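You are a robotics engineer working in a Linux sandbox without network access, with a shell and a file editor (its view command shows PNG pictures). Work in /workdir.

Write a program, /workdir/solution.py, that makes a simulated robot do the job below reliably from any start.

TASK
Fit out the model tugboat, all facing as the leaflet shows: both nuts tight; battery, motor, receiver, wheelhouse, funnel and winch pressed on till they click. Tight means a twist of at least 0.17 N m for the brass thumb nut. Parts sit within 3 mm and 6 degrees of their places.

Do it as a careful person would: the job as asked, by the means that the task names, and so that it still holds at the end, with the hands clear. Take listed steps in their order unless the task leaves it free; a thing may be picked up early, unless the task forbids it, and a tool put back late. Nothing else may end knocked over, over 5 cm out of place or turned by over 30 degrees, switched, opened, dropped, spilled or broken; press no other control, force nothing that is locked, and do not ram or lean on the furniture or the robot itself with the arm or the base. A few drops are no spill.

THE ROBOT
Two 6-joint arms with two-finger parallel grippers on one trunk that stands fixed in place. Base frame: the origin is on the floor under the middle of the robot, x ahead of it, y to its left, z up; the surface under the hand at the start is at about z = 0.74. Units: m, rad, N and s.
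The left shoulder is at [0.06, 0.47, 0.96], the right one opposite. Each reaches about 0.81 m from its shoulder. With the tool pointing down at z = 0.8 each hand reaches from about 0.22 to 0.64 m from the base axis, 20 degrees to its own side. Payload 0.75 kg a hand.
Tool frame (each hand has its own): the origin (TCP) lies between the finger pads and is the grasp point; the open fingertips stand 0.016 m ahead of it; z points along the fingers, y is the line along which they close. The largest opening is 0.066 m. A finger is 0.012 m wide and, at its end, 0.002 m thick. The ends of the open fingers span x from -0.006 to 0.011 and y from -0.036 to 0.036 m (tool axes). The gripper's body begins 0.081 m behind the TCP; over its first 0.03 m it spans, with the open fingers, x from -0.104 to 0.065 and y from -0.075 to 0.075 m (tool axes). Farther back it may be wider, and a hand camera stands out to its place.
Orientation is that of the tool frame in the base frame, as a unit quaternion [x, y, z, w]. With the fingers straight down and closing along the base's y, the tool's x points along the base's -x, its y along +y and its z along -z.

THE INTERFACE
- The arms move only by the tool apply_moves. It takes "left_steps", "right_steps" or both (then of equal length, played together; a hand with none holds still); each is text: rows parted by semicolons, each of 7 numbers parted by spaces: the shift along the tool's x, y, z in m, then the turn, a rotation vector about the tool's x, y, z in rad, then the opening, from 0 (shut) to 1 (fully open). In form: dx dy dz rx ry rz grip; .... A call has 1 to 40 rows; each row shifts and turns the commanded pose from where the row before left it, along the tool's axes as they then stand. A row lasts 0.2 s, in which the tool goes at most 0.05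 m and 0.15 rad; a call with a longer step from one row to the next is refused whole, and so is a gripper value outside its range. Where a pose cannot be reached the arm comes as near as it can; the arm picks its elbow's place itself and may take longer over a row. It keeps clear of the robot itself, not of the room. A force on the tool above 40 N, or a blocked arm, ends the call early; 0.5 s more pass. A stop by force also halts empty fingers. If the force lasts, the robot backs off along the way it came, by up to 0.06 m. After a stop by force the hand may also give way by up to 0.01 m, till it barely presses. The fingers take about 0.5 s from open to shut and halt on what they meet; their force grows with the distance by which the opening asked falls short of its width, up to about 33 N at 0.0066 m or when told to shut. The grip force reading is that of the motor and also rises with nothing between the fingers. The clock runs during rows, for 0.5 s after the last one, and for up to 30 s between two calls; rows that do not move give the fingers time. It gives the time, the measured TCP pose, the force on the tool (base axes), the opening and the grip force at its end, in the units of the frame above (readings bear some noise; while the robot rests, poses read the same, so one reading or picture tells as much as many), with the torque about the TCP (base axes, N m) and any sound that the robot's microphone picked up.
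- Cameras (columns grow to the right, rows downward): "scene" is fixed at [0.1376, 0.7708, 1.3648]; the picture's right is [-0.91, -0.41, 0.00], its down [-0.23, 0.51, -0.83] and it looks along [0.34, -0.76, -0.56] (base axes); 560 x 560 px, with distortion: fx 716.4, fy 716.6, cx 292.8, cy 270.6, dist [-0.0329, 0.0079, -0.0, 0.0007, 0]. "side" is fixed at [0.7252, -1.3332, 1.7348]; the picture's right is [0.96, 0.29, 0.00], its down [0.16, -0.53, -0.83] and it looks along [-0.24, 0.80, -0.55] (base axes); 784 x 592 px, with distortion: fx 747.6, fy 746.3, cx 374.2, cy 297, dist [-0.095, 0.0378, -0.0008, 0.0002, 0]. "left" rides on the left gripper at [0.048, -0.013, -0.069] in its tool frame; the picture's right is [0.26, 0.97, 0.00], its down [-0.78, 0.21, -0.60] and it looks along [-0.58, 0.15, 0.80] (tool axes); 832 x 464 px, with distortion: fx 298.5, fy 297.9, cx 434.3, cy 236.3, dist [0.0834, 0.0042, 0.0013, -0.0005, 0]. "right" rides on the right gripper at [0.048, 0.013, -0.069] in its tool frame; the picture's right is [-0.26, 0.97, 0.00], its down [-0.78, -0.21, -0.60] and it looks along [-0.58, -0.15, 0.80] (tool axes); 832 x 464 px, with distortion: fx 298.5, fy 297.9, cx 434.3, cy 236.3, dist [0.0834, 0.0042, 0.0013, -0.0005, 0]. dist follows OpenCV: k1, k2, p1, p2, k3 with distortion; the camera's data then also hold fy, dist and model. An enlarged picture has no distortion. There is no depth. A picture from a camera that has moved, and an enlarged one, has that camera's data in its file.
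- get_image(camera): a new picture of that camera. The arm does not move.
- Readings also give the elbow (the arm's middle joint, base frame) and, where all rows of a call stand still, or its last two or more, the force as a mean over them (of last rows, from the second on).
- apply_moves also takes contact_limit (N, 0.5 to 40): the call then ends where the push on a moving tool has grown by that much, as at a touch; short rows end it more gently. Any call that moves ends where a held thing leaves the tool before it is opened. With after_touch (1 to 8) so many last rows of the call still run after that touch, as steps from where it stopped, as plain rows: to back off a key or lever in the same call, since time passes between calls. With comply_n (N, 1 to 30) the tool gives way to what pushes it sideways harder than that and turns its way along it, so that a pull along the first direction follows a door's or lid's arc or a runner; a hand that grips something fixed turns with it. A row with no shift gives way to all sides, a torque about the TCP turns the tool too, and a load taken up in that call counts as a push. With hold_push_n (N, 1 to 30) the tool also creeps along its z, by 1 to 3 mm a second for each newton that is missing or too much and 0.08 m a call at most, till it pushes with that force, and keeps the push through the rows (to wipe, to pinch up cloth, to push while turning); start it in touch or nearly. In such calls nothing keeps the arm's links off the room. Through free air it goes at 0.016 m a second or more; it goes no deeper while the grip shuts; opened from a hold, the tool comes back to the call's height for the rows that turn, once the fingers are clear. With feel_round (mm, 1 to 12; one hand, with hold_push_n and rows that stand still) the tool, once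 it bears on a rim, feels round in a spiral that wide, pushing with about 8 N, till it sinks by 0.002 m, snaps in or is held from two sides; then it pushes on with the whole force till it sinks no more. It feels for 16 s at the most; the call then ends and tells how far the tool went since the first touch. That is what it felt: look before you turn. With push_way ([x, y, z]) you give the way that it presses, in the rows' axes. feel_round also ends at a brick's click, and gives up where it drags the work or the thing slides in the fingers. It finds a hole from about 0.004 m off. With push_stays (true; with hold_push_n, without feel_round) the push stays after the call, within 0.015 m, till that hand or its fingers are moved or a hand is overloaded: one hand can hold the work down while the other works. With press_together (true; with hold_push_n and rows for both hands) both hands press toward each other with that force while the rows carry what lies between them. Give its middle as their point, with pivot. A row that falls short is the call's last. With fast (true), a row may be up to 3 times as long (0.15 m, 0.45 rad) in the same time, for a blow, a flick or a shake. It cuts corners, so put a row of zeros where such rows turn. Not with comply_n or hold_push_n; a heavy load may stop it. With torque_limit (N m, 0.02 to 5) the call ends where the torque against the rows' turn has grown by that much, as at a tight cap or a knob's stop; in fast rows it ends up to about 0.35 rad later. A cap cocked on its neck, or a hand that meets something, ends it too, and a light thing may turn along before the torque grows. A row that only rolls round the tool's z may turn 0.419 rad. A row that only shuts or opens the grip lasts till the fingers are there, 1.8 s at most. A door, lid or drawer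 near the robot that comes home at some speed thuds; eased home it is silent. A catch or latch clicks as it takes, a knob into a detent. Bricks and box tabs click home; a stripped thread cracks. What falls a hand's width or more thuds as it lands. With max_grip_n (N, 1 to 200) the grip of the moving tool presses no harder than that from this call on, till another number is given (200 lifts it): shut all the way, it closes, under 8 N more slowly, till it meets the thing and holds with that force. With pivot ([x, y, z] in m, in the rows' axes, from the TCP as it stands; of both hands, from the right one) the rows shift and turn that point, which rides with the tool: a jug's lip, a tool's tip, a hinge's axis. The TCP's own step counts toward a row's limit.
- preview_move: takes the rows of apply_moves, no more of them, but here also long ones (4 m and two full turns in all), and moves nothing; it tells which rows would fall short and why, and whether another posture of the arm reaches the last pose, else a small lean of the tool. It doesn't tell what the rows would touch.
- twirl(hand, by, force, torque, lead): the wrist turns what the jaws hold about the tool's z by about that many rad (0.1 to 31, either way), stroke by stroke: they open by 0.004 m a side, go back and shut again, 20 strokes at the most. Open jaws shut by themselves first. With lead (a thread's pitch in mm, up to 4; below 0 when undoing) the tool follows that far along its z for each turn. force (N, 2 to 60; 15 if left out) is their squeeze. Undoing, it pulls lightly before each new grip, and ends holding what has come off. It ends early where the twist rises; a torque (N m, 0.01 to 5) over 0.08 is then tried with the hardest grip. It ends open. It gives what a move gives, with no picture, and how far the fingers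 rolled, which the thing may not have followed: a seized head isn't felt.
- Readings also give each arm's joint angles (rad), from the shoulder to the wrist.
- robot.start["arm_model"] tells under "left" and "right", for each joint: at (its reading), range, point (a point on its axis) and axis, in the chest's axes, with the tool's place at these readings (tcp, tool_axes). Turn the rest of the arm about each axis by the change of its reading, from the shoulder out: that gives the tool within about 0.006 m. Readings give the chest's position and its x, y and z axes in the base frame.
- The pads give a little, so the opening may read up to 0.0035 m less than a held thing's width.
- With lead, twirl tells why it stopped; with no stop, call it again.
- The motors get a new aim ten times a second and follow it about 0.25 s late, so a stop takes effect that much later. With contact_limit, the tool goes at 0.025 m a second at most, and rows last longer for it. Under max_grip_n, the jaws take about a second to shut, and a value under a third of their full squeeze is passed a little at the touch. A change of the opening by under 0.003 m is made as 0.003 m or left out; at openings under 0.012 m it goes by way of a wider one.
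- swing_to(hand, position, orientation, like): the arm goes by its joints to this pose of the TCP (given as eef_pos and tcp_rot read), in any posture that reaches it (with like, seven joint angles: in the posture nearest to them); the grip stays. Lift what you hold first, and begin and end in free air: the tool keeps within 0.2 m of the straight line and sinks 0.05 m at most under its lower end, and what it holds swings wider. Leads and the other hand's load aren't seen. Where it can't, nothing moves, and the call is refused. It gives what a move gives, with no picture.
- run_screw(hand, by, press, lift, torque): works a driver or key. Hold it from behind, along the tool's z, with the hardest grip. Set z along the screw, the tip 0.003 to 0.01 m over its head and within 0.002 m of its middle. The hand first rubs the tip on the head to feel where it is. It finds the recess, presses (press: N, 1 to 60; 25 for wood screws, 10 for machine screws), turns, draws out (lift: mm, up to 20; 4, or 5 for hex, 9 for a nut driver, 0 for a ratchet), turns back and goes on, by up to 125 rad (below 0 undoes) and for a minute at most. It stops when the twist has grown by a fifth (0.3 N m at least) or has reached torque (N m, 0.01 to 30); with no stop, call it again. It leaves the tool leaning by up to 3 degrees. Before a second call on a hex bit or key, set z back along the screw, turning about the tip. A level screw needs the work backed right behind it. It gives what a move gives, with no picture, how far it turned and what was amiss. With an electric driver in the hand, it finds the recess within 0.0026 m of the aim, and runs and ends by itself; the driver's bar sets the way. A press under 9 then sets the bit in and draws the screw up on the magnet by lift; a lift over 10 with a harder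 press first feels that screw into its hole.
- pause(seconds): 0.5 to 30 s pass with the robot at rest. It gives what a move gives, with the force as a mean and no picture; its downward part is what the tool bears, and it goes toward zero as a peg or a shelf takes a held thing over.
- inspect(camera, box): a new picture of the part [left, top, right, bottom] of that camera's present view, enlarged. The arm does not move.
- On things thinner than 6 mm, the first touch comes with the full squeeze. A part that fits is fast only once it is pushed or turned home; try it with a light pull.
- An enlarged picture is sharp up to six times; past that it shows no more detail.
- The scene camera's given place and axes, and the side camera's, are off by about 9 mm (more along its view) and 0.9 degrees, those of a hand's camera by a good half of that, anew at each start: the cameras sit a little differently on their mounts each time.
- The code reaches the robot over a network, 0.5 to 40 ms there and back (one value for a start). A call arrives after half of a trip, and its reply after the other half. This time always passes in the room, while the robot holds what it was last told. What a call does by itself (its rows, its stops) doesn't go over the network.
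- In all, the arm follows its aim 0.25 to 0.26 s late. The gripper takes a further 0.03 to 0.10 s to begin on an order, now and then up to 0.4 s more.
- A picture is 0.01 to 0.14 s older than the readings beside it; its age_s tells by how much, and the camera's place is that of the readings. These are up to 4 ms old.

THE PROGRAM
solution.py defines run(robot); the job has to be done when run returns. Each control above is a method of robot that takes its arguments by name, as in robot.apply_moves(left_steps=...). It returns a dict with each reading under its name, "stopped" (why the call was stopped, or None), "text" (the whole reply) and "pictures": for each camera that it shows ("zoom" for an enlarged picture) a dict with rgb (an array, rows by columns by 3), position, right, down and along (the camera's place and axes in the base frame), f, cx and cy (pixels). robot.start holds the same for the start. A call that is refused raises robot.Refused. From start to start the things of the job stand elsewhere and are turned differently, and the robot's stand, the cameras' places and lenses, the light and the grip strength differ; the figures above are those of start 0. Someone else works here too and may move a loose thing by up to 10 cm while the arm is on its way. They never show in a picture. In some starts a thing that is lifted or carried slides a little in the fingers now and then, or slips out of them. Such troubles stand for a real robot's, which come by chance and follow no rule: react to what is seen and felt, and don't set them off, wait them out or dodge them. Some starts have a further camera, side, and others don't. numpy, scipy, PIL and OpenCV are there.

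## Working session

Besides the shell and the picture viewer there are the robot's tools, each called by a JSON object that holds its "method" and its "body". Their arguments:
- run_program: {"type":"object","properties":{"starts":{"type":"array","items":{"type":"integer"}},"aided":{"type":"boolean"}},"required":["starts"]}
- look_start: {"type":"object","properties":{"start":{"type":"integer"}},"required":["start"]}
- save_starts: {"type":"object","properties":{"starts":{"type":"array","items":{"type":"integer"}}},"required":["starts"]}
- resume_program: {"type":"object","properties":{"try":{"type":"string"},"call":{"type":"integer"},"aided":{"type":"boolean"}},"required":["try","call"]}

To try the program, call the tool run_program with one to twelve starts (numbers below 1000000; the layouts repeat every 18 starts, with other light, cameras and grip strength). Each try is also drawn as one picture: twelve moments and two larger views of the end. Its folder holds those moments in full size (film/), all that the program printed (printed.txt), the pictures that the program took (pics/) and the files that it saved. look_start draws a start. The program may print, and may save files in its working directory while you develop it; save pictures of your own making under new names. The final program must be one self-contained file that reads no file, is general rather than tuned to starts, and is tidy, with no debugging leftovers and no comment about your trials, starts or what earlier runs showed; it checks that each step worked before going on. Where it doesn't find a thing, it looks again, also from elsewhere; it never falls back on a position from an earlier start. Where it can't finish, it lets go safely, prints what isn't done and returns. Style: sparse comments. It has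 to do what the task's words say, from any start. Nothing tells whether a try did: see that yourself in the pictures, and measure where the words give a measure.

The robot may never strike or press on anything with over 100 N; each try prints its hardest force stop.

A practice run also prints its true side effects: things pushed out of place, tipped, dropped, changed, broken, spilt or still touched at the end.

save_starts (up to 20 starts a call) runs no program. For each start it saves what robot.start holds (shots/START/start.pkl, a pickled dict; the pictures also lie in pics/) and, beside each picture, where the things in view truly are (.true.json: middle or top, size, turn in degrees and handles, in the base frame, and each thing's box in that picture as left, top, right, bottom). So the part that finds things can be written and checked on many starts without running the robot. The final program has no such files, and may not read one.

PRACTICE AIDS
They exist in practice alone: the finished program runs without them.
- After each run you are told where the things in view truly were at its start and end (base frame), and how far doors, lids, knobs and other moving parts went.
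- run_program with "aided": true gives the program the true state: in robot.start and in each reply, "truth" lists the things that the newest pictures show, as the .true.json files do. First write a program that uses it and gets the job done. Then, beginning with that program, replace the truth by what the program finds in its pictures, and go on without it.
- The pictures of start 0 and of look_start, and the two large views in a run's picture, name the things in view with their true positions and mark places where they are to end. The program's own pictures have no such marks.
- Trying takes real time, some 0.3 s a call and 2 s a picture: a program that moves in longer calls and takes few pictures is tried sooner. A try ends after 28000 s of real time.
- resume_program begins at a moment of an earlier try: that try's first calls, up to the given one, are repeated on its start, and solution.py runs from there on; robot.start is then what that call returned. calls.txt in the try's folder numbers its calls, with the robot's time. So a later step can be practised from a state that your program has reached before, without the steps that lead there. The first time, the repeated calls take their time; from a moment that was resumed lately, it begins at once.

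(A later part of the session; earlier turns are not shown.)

View /workdir/v/a.png

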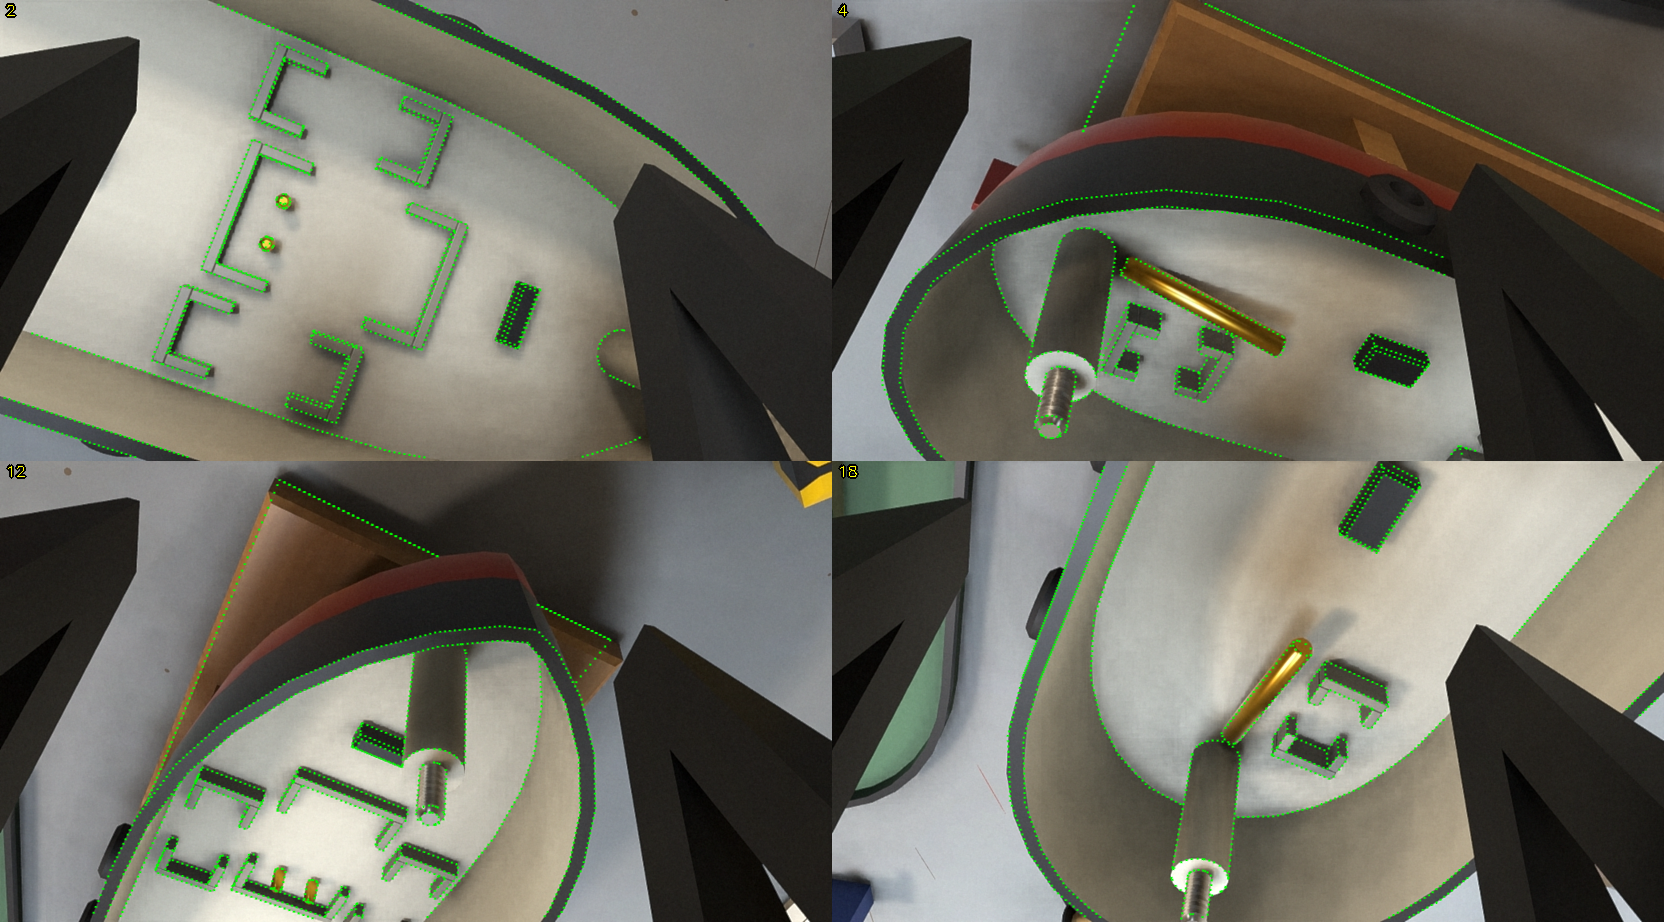

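```bash
cd /workdir && ls -la . src dev v runs && wc -l src/* dev/*.py && cat src/a_math.py
```

```text
.:
total 64
drwxr-xr-x  9 agent agent 4096 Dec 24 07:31 .
drwxr-xr-x 22 root  root  4096 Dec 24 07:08 ..
-rw-r--r--  1 agent agent  862 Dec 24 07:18 a1.py
-rw-r--r--  1 agent agent  589 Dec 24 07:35 a2.py
-rw-r--r--  1 agent agent 3291 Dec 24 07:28 a3.py
-rw-r--r--  1 agent agent  507 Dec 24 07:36 a4.py
drwxr-xr-x  3 agent agent 4096 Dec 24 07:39 dev
-rw-r--r--  1 agent agent  939 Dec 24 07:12 leaf.py
drwxr-xr-x  2 agent agent 4096 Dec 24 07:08 pics
drwxr-xr-x  7 agent agent 4096 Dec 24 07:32 runs
drwxr-xr-x 20 agent agent 4096 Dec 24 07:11 shots
-rw-r--r--  1 agent agent 2566 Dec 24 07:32 solution.py
drwxr-xr-x  2 agent agent 4096 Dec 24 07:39 src
drwxr-xr-x  3 agent agent 4096 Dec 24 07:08 start0
-rw-r--r--  1 agent agent  882 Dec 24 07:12 tab.py
drwxr-xr-x  2 agent agent 4096 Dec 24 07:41 v

dev:
total 44
drwxr-xr-x 3 agent agent 4096 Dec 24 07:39 .
drwxr-xr-x 9 agent agent 4096 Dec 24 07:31 ..
drwxr-xr-x 2 agent agent 4096 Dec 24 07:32 __pycache__
-rw-r--r-- 1 agent agent 1927 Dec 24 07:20 cap.py
-rw-r--r-- 1 agent agent 2415 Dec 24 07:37 fingerfit.py
-rw-r--r-- 1 agent agent 1267 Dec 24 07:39 hf2.py
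-rw-r--r-- 1 agent agent 3714 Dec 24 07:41 hullfit.py
-rw-r--r-- 1 agent agent 1922 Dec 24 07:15 kin.py
-rw-r--r-- 1 agent agent 3234 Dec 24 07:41 lib.py
-rw-r--r-- 1 agent agent 1666 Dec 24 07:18 plot.py
-rw-r--r-- 1 agent agent 1678 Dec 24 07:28 sfm.py

runs:
total 28
drwxr-xr-x 7 agent agent 4096 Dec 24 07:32 .
drwxr-xr-x 9 agent agent 4096 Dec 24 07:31 ..
drwxr-xr-x 4 agent agent 4096 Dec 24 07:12 002_start12
drwxr-xr-x 4 agent agent 4096 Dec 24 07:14 003_start0
drwxr-xr-x 4 agent agent 4096 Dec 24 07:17 004_start0
drwxr-xr-x 4 agent agent 4096 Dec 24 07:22 005_start8
drwxr-xr-x 4 agent agent 4096 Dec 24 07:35 006_start8

src:
total 32
drwxr-xr-x 2 agent agent  4096 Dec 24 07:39 .
drwxr-xr-x 9 agent agent  4096 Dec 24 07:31 ..
-rw-r--r-- 1 agent agent  1630 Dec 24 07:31 a_math.py
-rw-r--r-- 1 agent agent 15324 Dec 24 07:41 b_model.py
-rw-r--r-- 1 agent agent  1039 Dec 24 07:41 c_gripper.py

v:
total 16280
drwxr-xr-x 2 agent agent    4096 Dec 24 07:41 .
drwxr-xr-x 9 agent agent    4096 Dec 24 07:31 ..
-rw-r--r-- 1 agent agent    1580 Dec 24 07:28 Ts.pkl
-rw-r--r-- 1 agent agent 2126356 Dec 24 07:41 a.png
-rw-r--r-- 1 agent agent 2963227 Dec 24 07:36 b.png
-rw-r--r-- 1 agent agent    6459 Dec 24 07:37 finger.pkl
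-rw-r--r-- 1 agent agent    3468 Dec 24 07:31 hull.pkl
-rw-r--r-- 1 agent agent    5039 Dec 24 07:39 hull2.pkl
-rw-r--r-- 1 agent agent    5292 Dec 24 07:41 hull3.pkl
-rw-r--r-- 1 agent agent 2841064 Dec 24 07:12 leaf.png
-rw-r--r-- 1 agent agent 4410095 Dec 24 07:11 m0.png
-rw-r--r-- 1 agent agent 4277412 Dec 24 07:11 m1.png
   81 src/a_math.py
  308 src/b_model.py
   28 src/c_gripper.py
   42 dev/cap.py
   38 dev/fingerfit.py
   18 dev/hf2.py
   52 dev/hullfit.py
   45 dev/kin.py
   50 dev/lib.py
   25 dev/plot.py
   30 dev/sfm.py
  717 total
import itertools

import cv2
import numpy as np
from scipy.spatial import ConvexHull
from scipy.spatial.transform import Rotation

MM = 1e-3
DEG = np.pi / 180
UP = np.array([0.0, 0.0, 1.0])


# ---------------------------------------------------------------- poses

def rot(v):
    return cv2.Rodrigues(np.asarray(v, float))[0]


def rotvec(R):
    return Rotation.from_matrix(R).as_rotvec()


def pose(R=None, p=(0, 0, 0)):
    T = np.eye(4)
    if R is not None:
        T[:3, :3] = R
    T[:3, 3] = p
    return T


def shift(x, y, z):
    return pose(None, (x, y, z))


def flat(p, yaw=0.0):
    return pose(rot(UP * yaw), p)


def inv(T):
    return pose(T[:3, :3].T, -T[:3, :3].T @ T[:3, 3])


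def apply(T, P):
    return np.asarray(P) @ T[:3, :3].T + T[:3, 3]


def nudge(T, d):
    return T @ pose(rot(d[3:]), d[:3])


def gap(A, B):
    """The shift and turn, in A's axes, that lead from A to B."""
    D = inv(A) @ B
    return np.r_[D[:3, 3], rotvec(D[:3, :3])]


def skew(v):
    return np.array([[0, -v[2], v[1]], [v[2], 0, -v[0]], [-v[1], v[0], 0]])


def adjoint(T):
    """Carries a small motion given in T's axes over to the axes that T is given in."""
    R = T[:3, :3]
    return np.block([[R, skew(T[:3, 3]) @ R], [np.zeros((3, 3)), R]])


def yaw_of(T):
    return np.arctan2(T[1, 0] - T[0, 1], T[0, 0] + T[1, 1])


def wrap(a):
    return (a + np.pi) % (2 * np.pi) - np.pi


def norm(v):
    return np.linalg.norm(v, axis=-1)


def spread(*sigmas):
    """Covariance of a pose from three deviations in mm and three in degrees."""
    return np.diag(np.square(np.array(sigmas) * [MM, MM, MM, DEG, DEG, DEG]))
```

```bash
cd /workdir && cat src/b_model.py src/c_gripper.py
```

```text
# ---------------------------------------------------------------- shapes

TABLE_GREY, DARK, BLACK, FLOOR = (135, 135, 140), (30, 30, 28), (48, 48, 52), (218, 216, 205)
FRAME, BRASS, STEEL, LEAD = (160, 160, 155), (195, 140, 25), (170, 165, 158), (122, 122, 126)
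GREEN, CREAM, WHITE, WOOD = (88, 128, 98), (245, 232, 195), (232, 225, 208), (150, 100, 52)
RED, YELLOW, BLUE, ORANGE = (185, 42, 38), (222, 178, 28), (52, 84, 185), (200, 105, 45)
ROPE, HULL_RED = (205, 165, 105), (160, 58, 52)


def box(x0, x1, y0, y1, z0, z1, bevel=0.0):
    corners = np.array(list(itertools.product((x0, x1), (y0, y1), (z0, z1))), float)
    if not bevel:
        return corners
    inward = np.sign(corners.mean(0) - corners) * bevel
    return np.vstack([corners + inward * (1 - axis) for axis in np.eye(3)])


def circle(centre, r, axis=2, n=24):
    a = np.arange(n) * 2 * np.pi / n
    return np.roll(np.c_[r * np.cos(a), r * np.sin(a), 0 * a], axis + 1, 1) + centre


def lathe(centre, profile, axis=2, n=24):
    return np.vstack([circle(np.eye(3)[axis] * h + centre, r, axis, n) for r, h in profile])


def level(outline, z):
    return np.c_[outline, np.full(len(outline), z)]


def paint(colour, *solids):
    return [(s, colour) for s in solids]


class Model:
    """Coloured convex solids and closed lines on them, given in mm. Blanks have no edges of their own."""

    skin = 0.0

    def __init__(self, solids=(), lines=(), blanks=()):
        self.solids = [points * MM for points, _ in (*solids, *blanks)]
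        self.facets, tones, ends, faces = [], [], [], []
        count = 0
        for k, (points, colour) in enumerate((*solids, *blanks)):
            hull = ConvexHull(points * MM)
            eq = hull.equations
            self.facets.append(eq[np.unique(np.round(eq, 6), axis=0, return_index=True)[1]])
            tones.append(np.log(np.outer(0.72 + 0.28 * self.facets[-1][:, 2], colour) + 24))
            if k >= len(solids):
                continue
            for f, side in itertools.product(range(len(eq)), range(3)):
                g = hull.neighbors[f, side]
                if f < g and eq[f, :3] @ eq[g, :3] < 0.9995:
                    ends.append(np.delete(hull.simplices[f], side) + count)
                    faces.append((eq[f, :3], eq[g, :3]))
            count += len(points)
        for line in lines:
            n = len(line)
            for i in range(n if n > 2 else 1):
                ends.append((count + i, count + (i + 1) % n))
                faces.append(np.zeros((2, 3)))
            count += n
        self.points = np.vstack([*(s for s, _ in solids), *lines, np.zeros((0, 3))]) * MM
        self.ends = np.array(ends, int).reshape(-1, 2)
        self.faces = np.array(faces).reshape(-1, 2, 3)
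        self.smooth = (self.faces[:, 0] * self.faces[:, 1]).sum(1) > 0.8
        self.planes = np.vstack(self.facets).astype(np.float32)
        self.first = np.cumsum([0, *map(len, self.facets[:-1])])
        self.tones = np.vstack(tones)
        self.low = np.array([s.min(0) for s in self.solids])
        self.high = np.array([s.max(0) for s in self.solids])

    def entry(self, eye, P, skin=0.0):
        """How far along the way from eye to each of P (1 at P) the model is met, and on which face."""
        best, face = np.full(len(P), np.inf), np.zeros(len(P), int)
        way = P - eye
        with np.errstate(divide='ignore', invalid='ignore'):
            enter, leave = 0, np.inf
            for axis, step in enumerate((1 / way.T).astype(np.float32)):
                a = (self.low[:, axis, None] - skin - eye[axis]).astype(np.float32) * step
                b = (self.high[:, axis, None] + skin - eye[axis]).astype(np.float32) * step
                enter, leave = np.maximum(enter, np.minimum(a, b)), np.minimum(leave, np.maximum(a, b))
            near = enter <= leave
            for k in np.flatnonzero(near.any(1)):
                rays = np.flatnonzero(near[k])
                planes = self.facets[k]
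                slope = way[rays] @ planes[:, :3].T
                t = (skin - planes[:, :3] @ eye - planes[:, 3]) / slope
                front = np.where(slope < 0, t, 0)
                enter = front.max(1)
                hit = (enter < np.where(slope >= 0, t, np.inf).min(1)) & (enter < best[rays])
                best[rays[hit]], face[rays[hit]] = enter[hit], self.first[k] + front[hit].argmax(1)
        return best, face

    def distance(self, P):
        """A lower bound of each point's distance from the model; below 0 inside it."""
        d = P.astype(np.float32) @ self.planes[:, :3].T + self.planes[:, 3]
        boxes = norm(np.maximum(np.maximum(self.low - P[:, None], P[:, None] - self.high), 0))
        d = np.maximum.reduceat(d, self.first, axis=1)
        return np.where(boxes > 0, np.maximum(d, boxes), d).min(1)


# ---------------------------------------------------------------- pictures

class View:
    def __init__(self, picture):
        self.rgb = np.ascontiguousarray(picture['rgb'])
        self.size = np.array(self.rgb.shape[1::-1])
        self.focal = np.array([picture['f'], picture.get('fy', picture['f'])])
        self.centre = np.array([picture['cx'], picture['cy']]) - 0.5
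        self.dist = np.array(picture.get('dist', np.zeros(5)), float)
        axes = np.array([picture['right'], picture['down'], picture['along']]).T
        self.given = pose(Rotation.from_matrix(axes).as_matrix(), picture['position'])
        self.tone = np.log(self.rgb.astype(np.float32) + 24)
        self.blurs, self.fields = {}, {}

    def project(self, X):
        z = np.maximum(X[..., 2], 1e-3)
        x, y = np.clip(X[..., 0] / z, -3, 3), np.clip(X[..., 1] / z, -3, 3)
        k1, k2, p1, p2, k3 = self.dist
        r = x * x + y * y
        g = 1 + r * (k1 + r * (k2 + r * k3))
        uv = np.stack([x * g + 2 * p1 * x * y + p2 * (r + 2 * x * x),
                       y * g + 2 * p2 * x * y + p1 * (r + 2 * y * y)], -1)
        return uv * self.focal + self.centre

    def rays(self, uv):
        uv = (np.asarray(uv, float).reshape(-1, 1, 2) - self.centre) / self.focal
        xy = cv2.undistortPoints(uv, np.eye(3), self.dist)[:, 0]
        return np.c_[xy, np.ones(len(xy))]

    def inside(self, uv, border=3):
        return ((uv > border) & (uv < self.size - 1 - border)).all(-1)

    def blurred(self, sigma):
        if sigma not in self.blurs:
            self.blurs[sigma] = cv2.GaussianBlur(self.tone, (0, 0), sigma)
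        return self.blurs[sigma]

    def field(self, sigma):
        """Edges as vectors of doubled angle, of length near 1 where they are distinct."""
        if 0 not in self.fields:
            tone = self.blurred(1.2)
            gx = cv2.Sobel(tone, cv2.CV_32F, 1, 0, scale=1 / 8)
            gy = cv2.Sobel(tone, cv2.CV_32F, 0, 1, scale=1 / 8)
            xx, yy, xy = (gx * gx).sum(2), (gy * gy).sum(2), (gx * gy).sum(2)
            self.fields[0] = np.dstack([xx - yy, 2 * xy]) / (xx + yy + 0.035 ** 2)[..., None]
        if sigma not in self.fields:
            self.fields[sigma] = cv2.GaussianBlur(self.fields[0], (0, 0), sigma) * max(1, sigma / 1.6)
        return self.fields[sigma]


def sample(image, uv):
    """Values of an image at points of any array shape."""
    flat_uv = uv.reshape(-1, 2).astype(np.float32)
    padded = np.resize(flat_uv, (len(flat_uv) // 512 + 1, 512, 2))
    out = cv2.remap(image, padded, None, cv2.INTER_LINEAR, borderMode=cv2.BORDER_REPLICATE)
    return out.reshape(-1, *image.shape[2:])[:len(flat_uv)].reshape(*uv.shape[:-1], *image.shape[2:])


def cast(things, X):
    """What the camera's rays through X meet first: depth as a share of X, tone, normal, index."""
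    depth, index = np.full(len(X), np.inf), np.full(len(X), -1)
    tone, normal = np.tile(np.log(np.add(TABLE_GREY, 24)), (len(X), 1)), np.zeros((len(X), 3))
    for k, (model, T) in enumerate(things):
        back = inv(T)
        t, face = model.entry(back[:3, 3], apply(back, X), model.skin if k else 0)
        hit = t < depth
        depth[hit], index[hit], tone[hit] = t[hit], k, model.tones[face[hit]]
        normal[hit] = model.planes[face[hit], :3] @ T[:3, :3].T
    return depth, tone, normal, index


class Outline:
    """Points along the edges of a model that a view shows, with the change of tone due across each.
    T is the model's pose in the camera's axes; others are further (model, pose) pairs in sight."""

    def __init__(self, model, view, T, others=(), pitch=6.0, border=3):
        self.view = view
        a, b = model.points[model.ends[:, 0]], model.points[model.ends[:, 1]]
        facing = np.einsum('efk,ek->ef', model.faces, inv(T)[:3, 3] - a) >= 0
        shown = np.where(model.smooth, facing[:, 0] != facing[:, 1], facing.any(1))
        length = norm(view.project(apply(T, a)) - view.project(apply(T, b)))
        total = np.cumsum(np.minimum(length, 3000) * shown / pitch)
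        marks = np.arange(0.5, total[-1])
        self.edge = np.searchsorted(total, marks)
        self.t = (total[self.edge] - marks) / np.diff(total, prepend=0)[self.edge]
        self.P = b[self.edge] + (a - b)[self.edge] * self.t[:, None]
        self.along = ((b - a) / norm(b - a)[:, None])[self.edge]
        self.step = np.zeros_like(self.P)
        X = apply(T, self.P)
        self.keep(view.inside(view.project(X), border) & (X[:, 2] > 0.02))
        X = apply(T, self.P)
        across = np.cross(self.along @ T[:3, :3].T, X)
        across *= (0.8 * X[:, 2] / view.focal[0] / (norm(across) + 1e-12))[:, None]
        depth, tone, normal, index = (v.reshape(2, len(X), *v.shape[1:]) for v in
                                      cast([(model, T), *others], np.vstack([X - across, X + across])))
        self.step = (tone[1] - tone[0]) * np.where((index < 0).any(0), 0.6, 1)[:, None]
        near = 1 - 3 / view.focal[0] - 0.3 * MM / X[:, 2]
        free = (depth.max(0) > near) & ((depth > near) | (index == 0)).all(0)
        seam = (norm(self.step) < 1e-3) & (norm(normal[0] - normal[1]) < 0.3) & (index[0] == index[1])
        self.keep(free & ~seam & (index == 0).any(0))

    def keep(self, which):
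        self.edge, self.t, self.P = self.edge[which], self.t[which], self.P[which]
        self.along, self.step = self.along[which], self.step[which]

    def place(self, T):
        uv = self.view.project(apply(T, self.P))
        d = self.view.project(apply(T, self.P + self.along * 1e-4)) - uv
        d /= norm(d)[:, None] + 1e-12
        return uv, d[:, ::-1] * [1, -1]

    def slopes(self, T, uv, normal):
        """Pixels that each point moves across its edge for a shift along the model's axes."""
        steps = self.view.project(apply(T, self.P[:, None] + np.eye(3) * 1e-5)) - uv[:, None]
        return np.einsum('nak,nk->na', steps, normal) / 1e-5

    def measure(self, uv, normal, reach):
        """Offsets and strengths of the edges found across each point."""
        step = max(1.0, reach / 12)
        s = np.arange(-np.ceil(reach / step) - 2, np.ceil(reach / step) + 3) * step
        tangent = normal[:, ::-1] * [1, -1]
        grid = (uv[:, None, None] + s[:, None, None] * normal[:, None, None]
                + np.array([-2.0, 0, 2.0])[:, None] * tangent[:, None, None])
        profile = sample(self.view.blurred(0.8 if step < 1.5 else 1.6), grid).mean(2)
        change = profile[:, 2:] - profile[:, :-2]
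        g = norm(change) * self.view.inside(grid[:, 1:-1, 1], 1)
        due = norm(self.step)[:, None]
        agree = np.einsum('nsc,nc->ns', change, self.step) / (norm(change) * due + 1e-9)
        trust = 1 - np.minimum(due / 0.35, 0.95) * np.clip(0.6 - agree, 0, 1)
        left, mid, right = g[:, :-2], g[:, 1:-1], g[:, 2:]
        peak = (mid > left) & (mid >= right)
        offset = s[2:-2] + step * np.where(peak, (left - right) / (2 * (left + right - 2 * mid) - 1e-9), 0)
        return offset, peak * trust[:, 1:-1] * mid ** 2 / (mid ** 2 + 0.09 ** 2)


def associate(offset, strength, moved, sigma):
    """Residual and weight of each point, from the likeliest of its edges."""
    r = offset - moved[:, None]
    likely = strength / (1 + (r / sigma) ** 2) ** 2
    best = likely.argmax(1)[:, None]
    return np.take_along_axis(r, best, 1)[:, 0], np.take_along_axis(likely, best, 1)[:, 0]


class Fit:
    def __init__(self, T, info, support, count):
        self.T, self.info, self.support, self.count = T, info, support, count


def fit(model, views, T, cov, others=(), reaches=(12, 6, 3), prior=None):
    """Settles a model on the edges in views taken from one place."""
    prior = T if prior is None else prior
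    stiffness = np.linalg.inv(cov)
    info, support, count = np.zeros((6, 6)), 0.0, 0
    for reach in reaches:
        J, offset, strength = [], [], []
        for view in views:
            line = Outline(model, view, T, others)
            if len(line.P) < 4:
                continue
            uv, normal = line.place(T)
            g = line.slopes(T, uv, normal)
            J.append(np.c_[g, np.cross(line.P, g)])
            o, s = line.measure(uv, normal, reach)
            offset.append(o)
            strength.append(s)
        if not J:
            return Fit(T, np.zeros((6, 6)), 0.0, 0)
        J, offset, strength = np.vstack(J), np.vstack(offset), np.vstack(strength)
        d, away = np.zeros(6), gap(prior, T)
        for sigma in np.geomspace(reach * 0.7, max(reach * 0.25, 0.9), 8):
            r, w = associate(offset, strength, J @ d, sigma)
            scale = 1 / (8 * max(sigma, 1.0) ** 2)
            info = scale * (J.T * w) @ J
            d += np.linalg.solve(info + stiffness, scale * (J.T * w) @ r - stiffness @ (away + d))
        T = nudge(T, d)
        support, count = associate(offset, strength, J @ d, 2.0)[1].mean(), len(J)
    return Fit(T, info, support, count)


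def slide(model, view, T, radius, others=(), turns=(0,), scales=(1,), sigma=2.5, keep=3):
    """The best places for a model's outline as the camera swivels and rolls: (score, pose) pairs."""
    line = Outline(model, view, T, others, pitch=7.0, border=-radius / 2)
    if len(line.P) < 6:
        return []
    line.keep(np.unique(np.linspace(0, len(line.P) - 1, 260).astype(int)))
    middle = apply(T, line.P).mean(0)
    sight = middle / norm(middle)
    step = max(1, int(sigma))
    ticks = np.arange(-(int(radius) // step), int(radius) // step + 1) * step
    pad = int(2 * radius) + 40
    field = cv2.copyMakeBorder(view.field(sigma), pad, pad, pad, pad, cv2.BORDER_CONSTANT)
    found = []
    for turn, scale in itertools.product(turns, scales):
        S = pose(rot(sight * turn), middle * (scale - 1)) @ T
        uv, n = line.place(S)
        doubled = np.c_[n[:, 0] ** 2 - n[:, 1] ** 2, 2 * n[:, 0] * n[:, 1]].astype(np.float32)
        corner = np.clip(np.round(uv).astype(int) + pad + ticks[0], 0, view.size + 2 * pad - 2 * ticks[-1] - 1)
        span = 2 * ticks[-1] + 1
        score = sum(field[v:v + span:step, u:u + span:step] @ w for (u, v), w in zip(corner, doubled)) / len(uv)
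        peaks = np.argwhere(score >= cv2.dilate(score, np.ones((5, 5))))
        for i, j in peaks[np.argsort(-score[tuple(peaks.T)])[:keep]]:
            aim = view.rays(view.project(middle) + [ticks[j], ticks[i]])[0]
            found.append((score[i, j], pose(rot(np.cross(sight, aim / norm(aim)))) @ S))
    return sorted(found, key=lambda f: -f[0])[:keep]


# ---------------------------------------------------------------- the gripper (tool axes, mm)

TIP = np.array([2.5, 0.0, 16.0]) * MM


def finger_section(z):
    d = 16 - z
    return np.array([(x, y, z) for x in (-2.53 - 0.3562 * d, 7.53 + 0.1942 * d)
                     for y in (0.098 * d, min(1.8 + 0.454 * d, 26))])


def finger_solids(width):
    one = [np.vstack([finger_section(16), finger_section(-34)]),
           np.vstack([finger_section(-34), finger_section(-46)]),
           np.vstack([finger_section(-46), box(-28, 24, 6, 26, -76, -56)]),
           lathe((17.5, 0, -54), [(11, 6), (11, 26)], axis=1, n=12)]
    return [(s + [0, width / MM / 2, 0]) * [1, side, 1] for side in (1, -1) for s in one]


def fingers(width):
    """The fingers as the hand's camera sees them."""
    solids = finger_solids(width)
    lines = [wedge[[i, j]] for wedge in solids[::4] for i, j in ((0, 4), (2, 6), (3, 7), (0, 2), (2, 3))]
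    model = Model(lines=lines, blanks=paint(DARK, *solids))
    model.skin = 0.5 * MM
    return model
```

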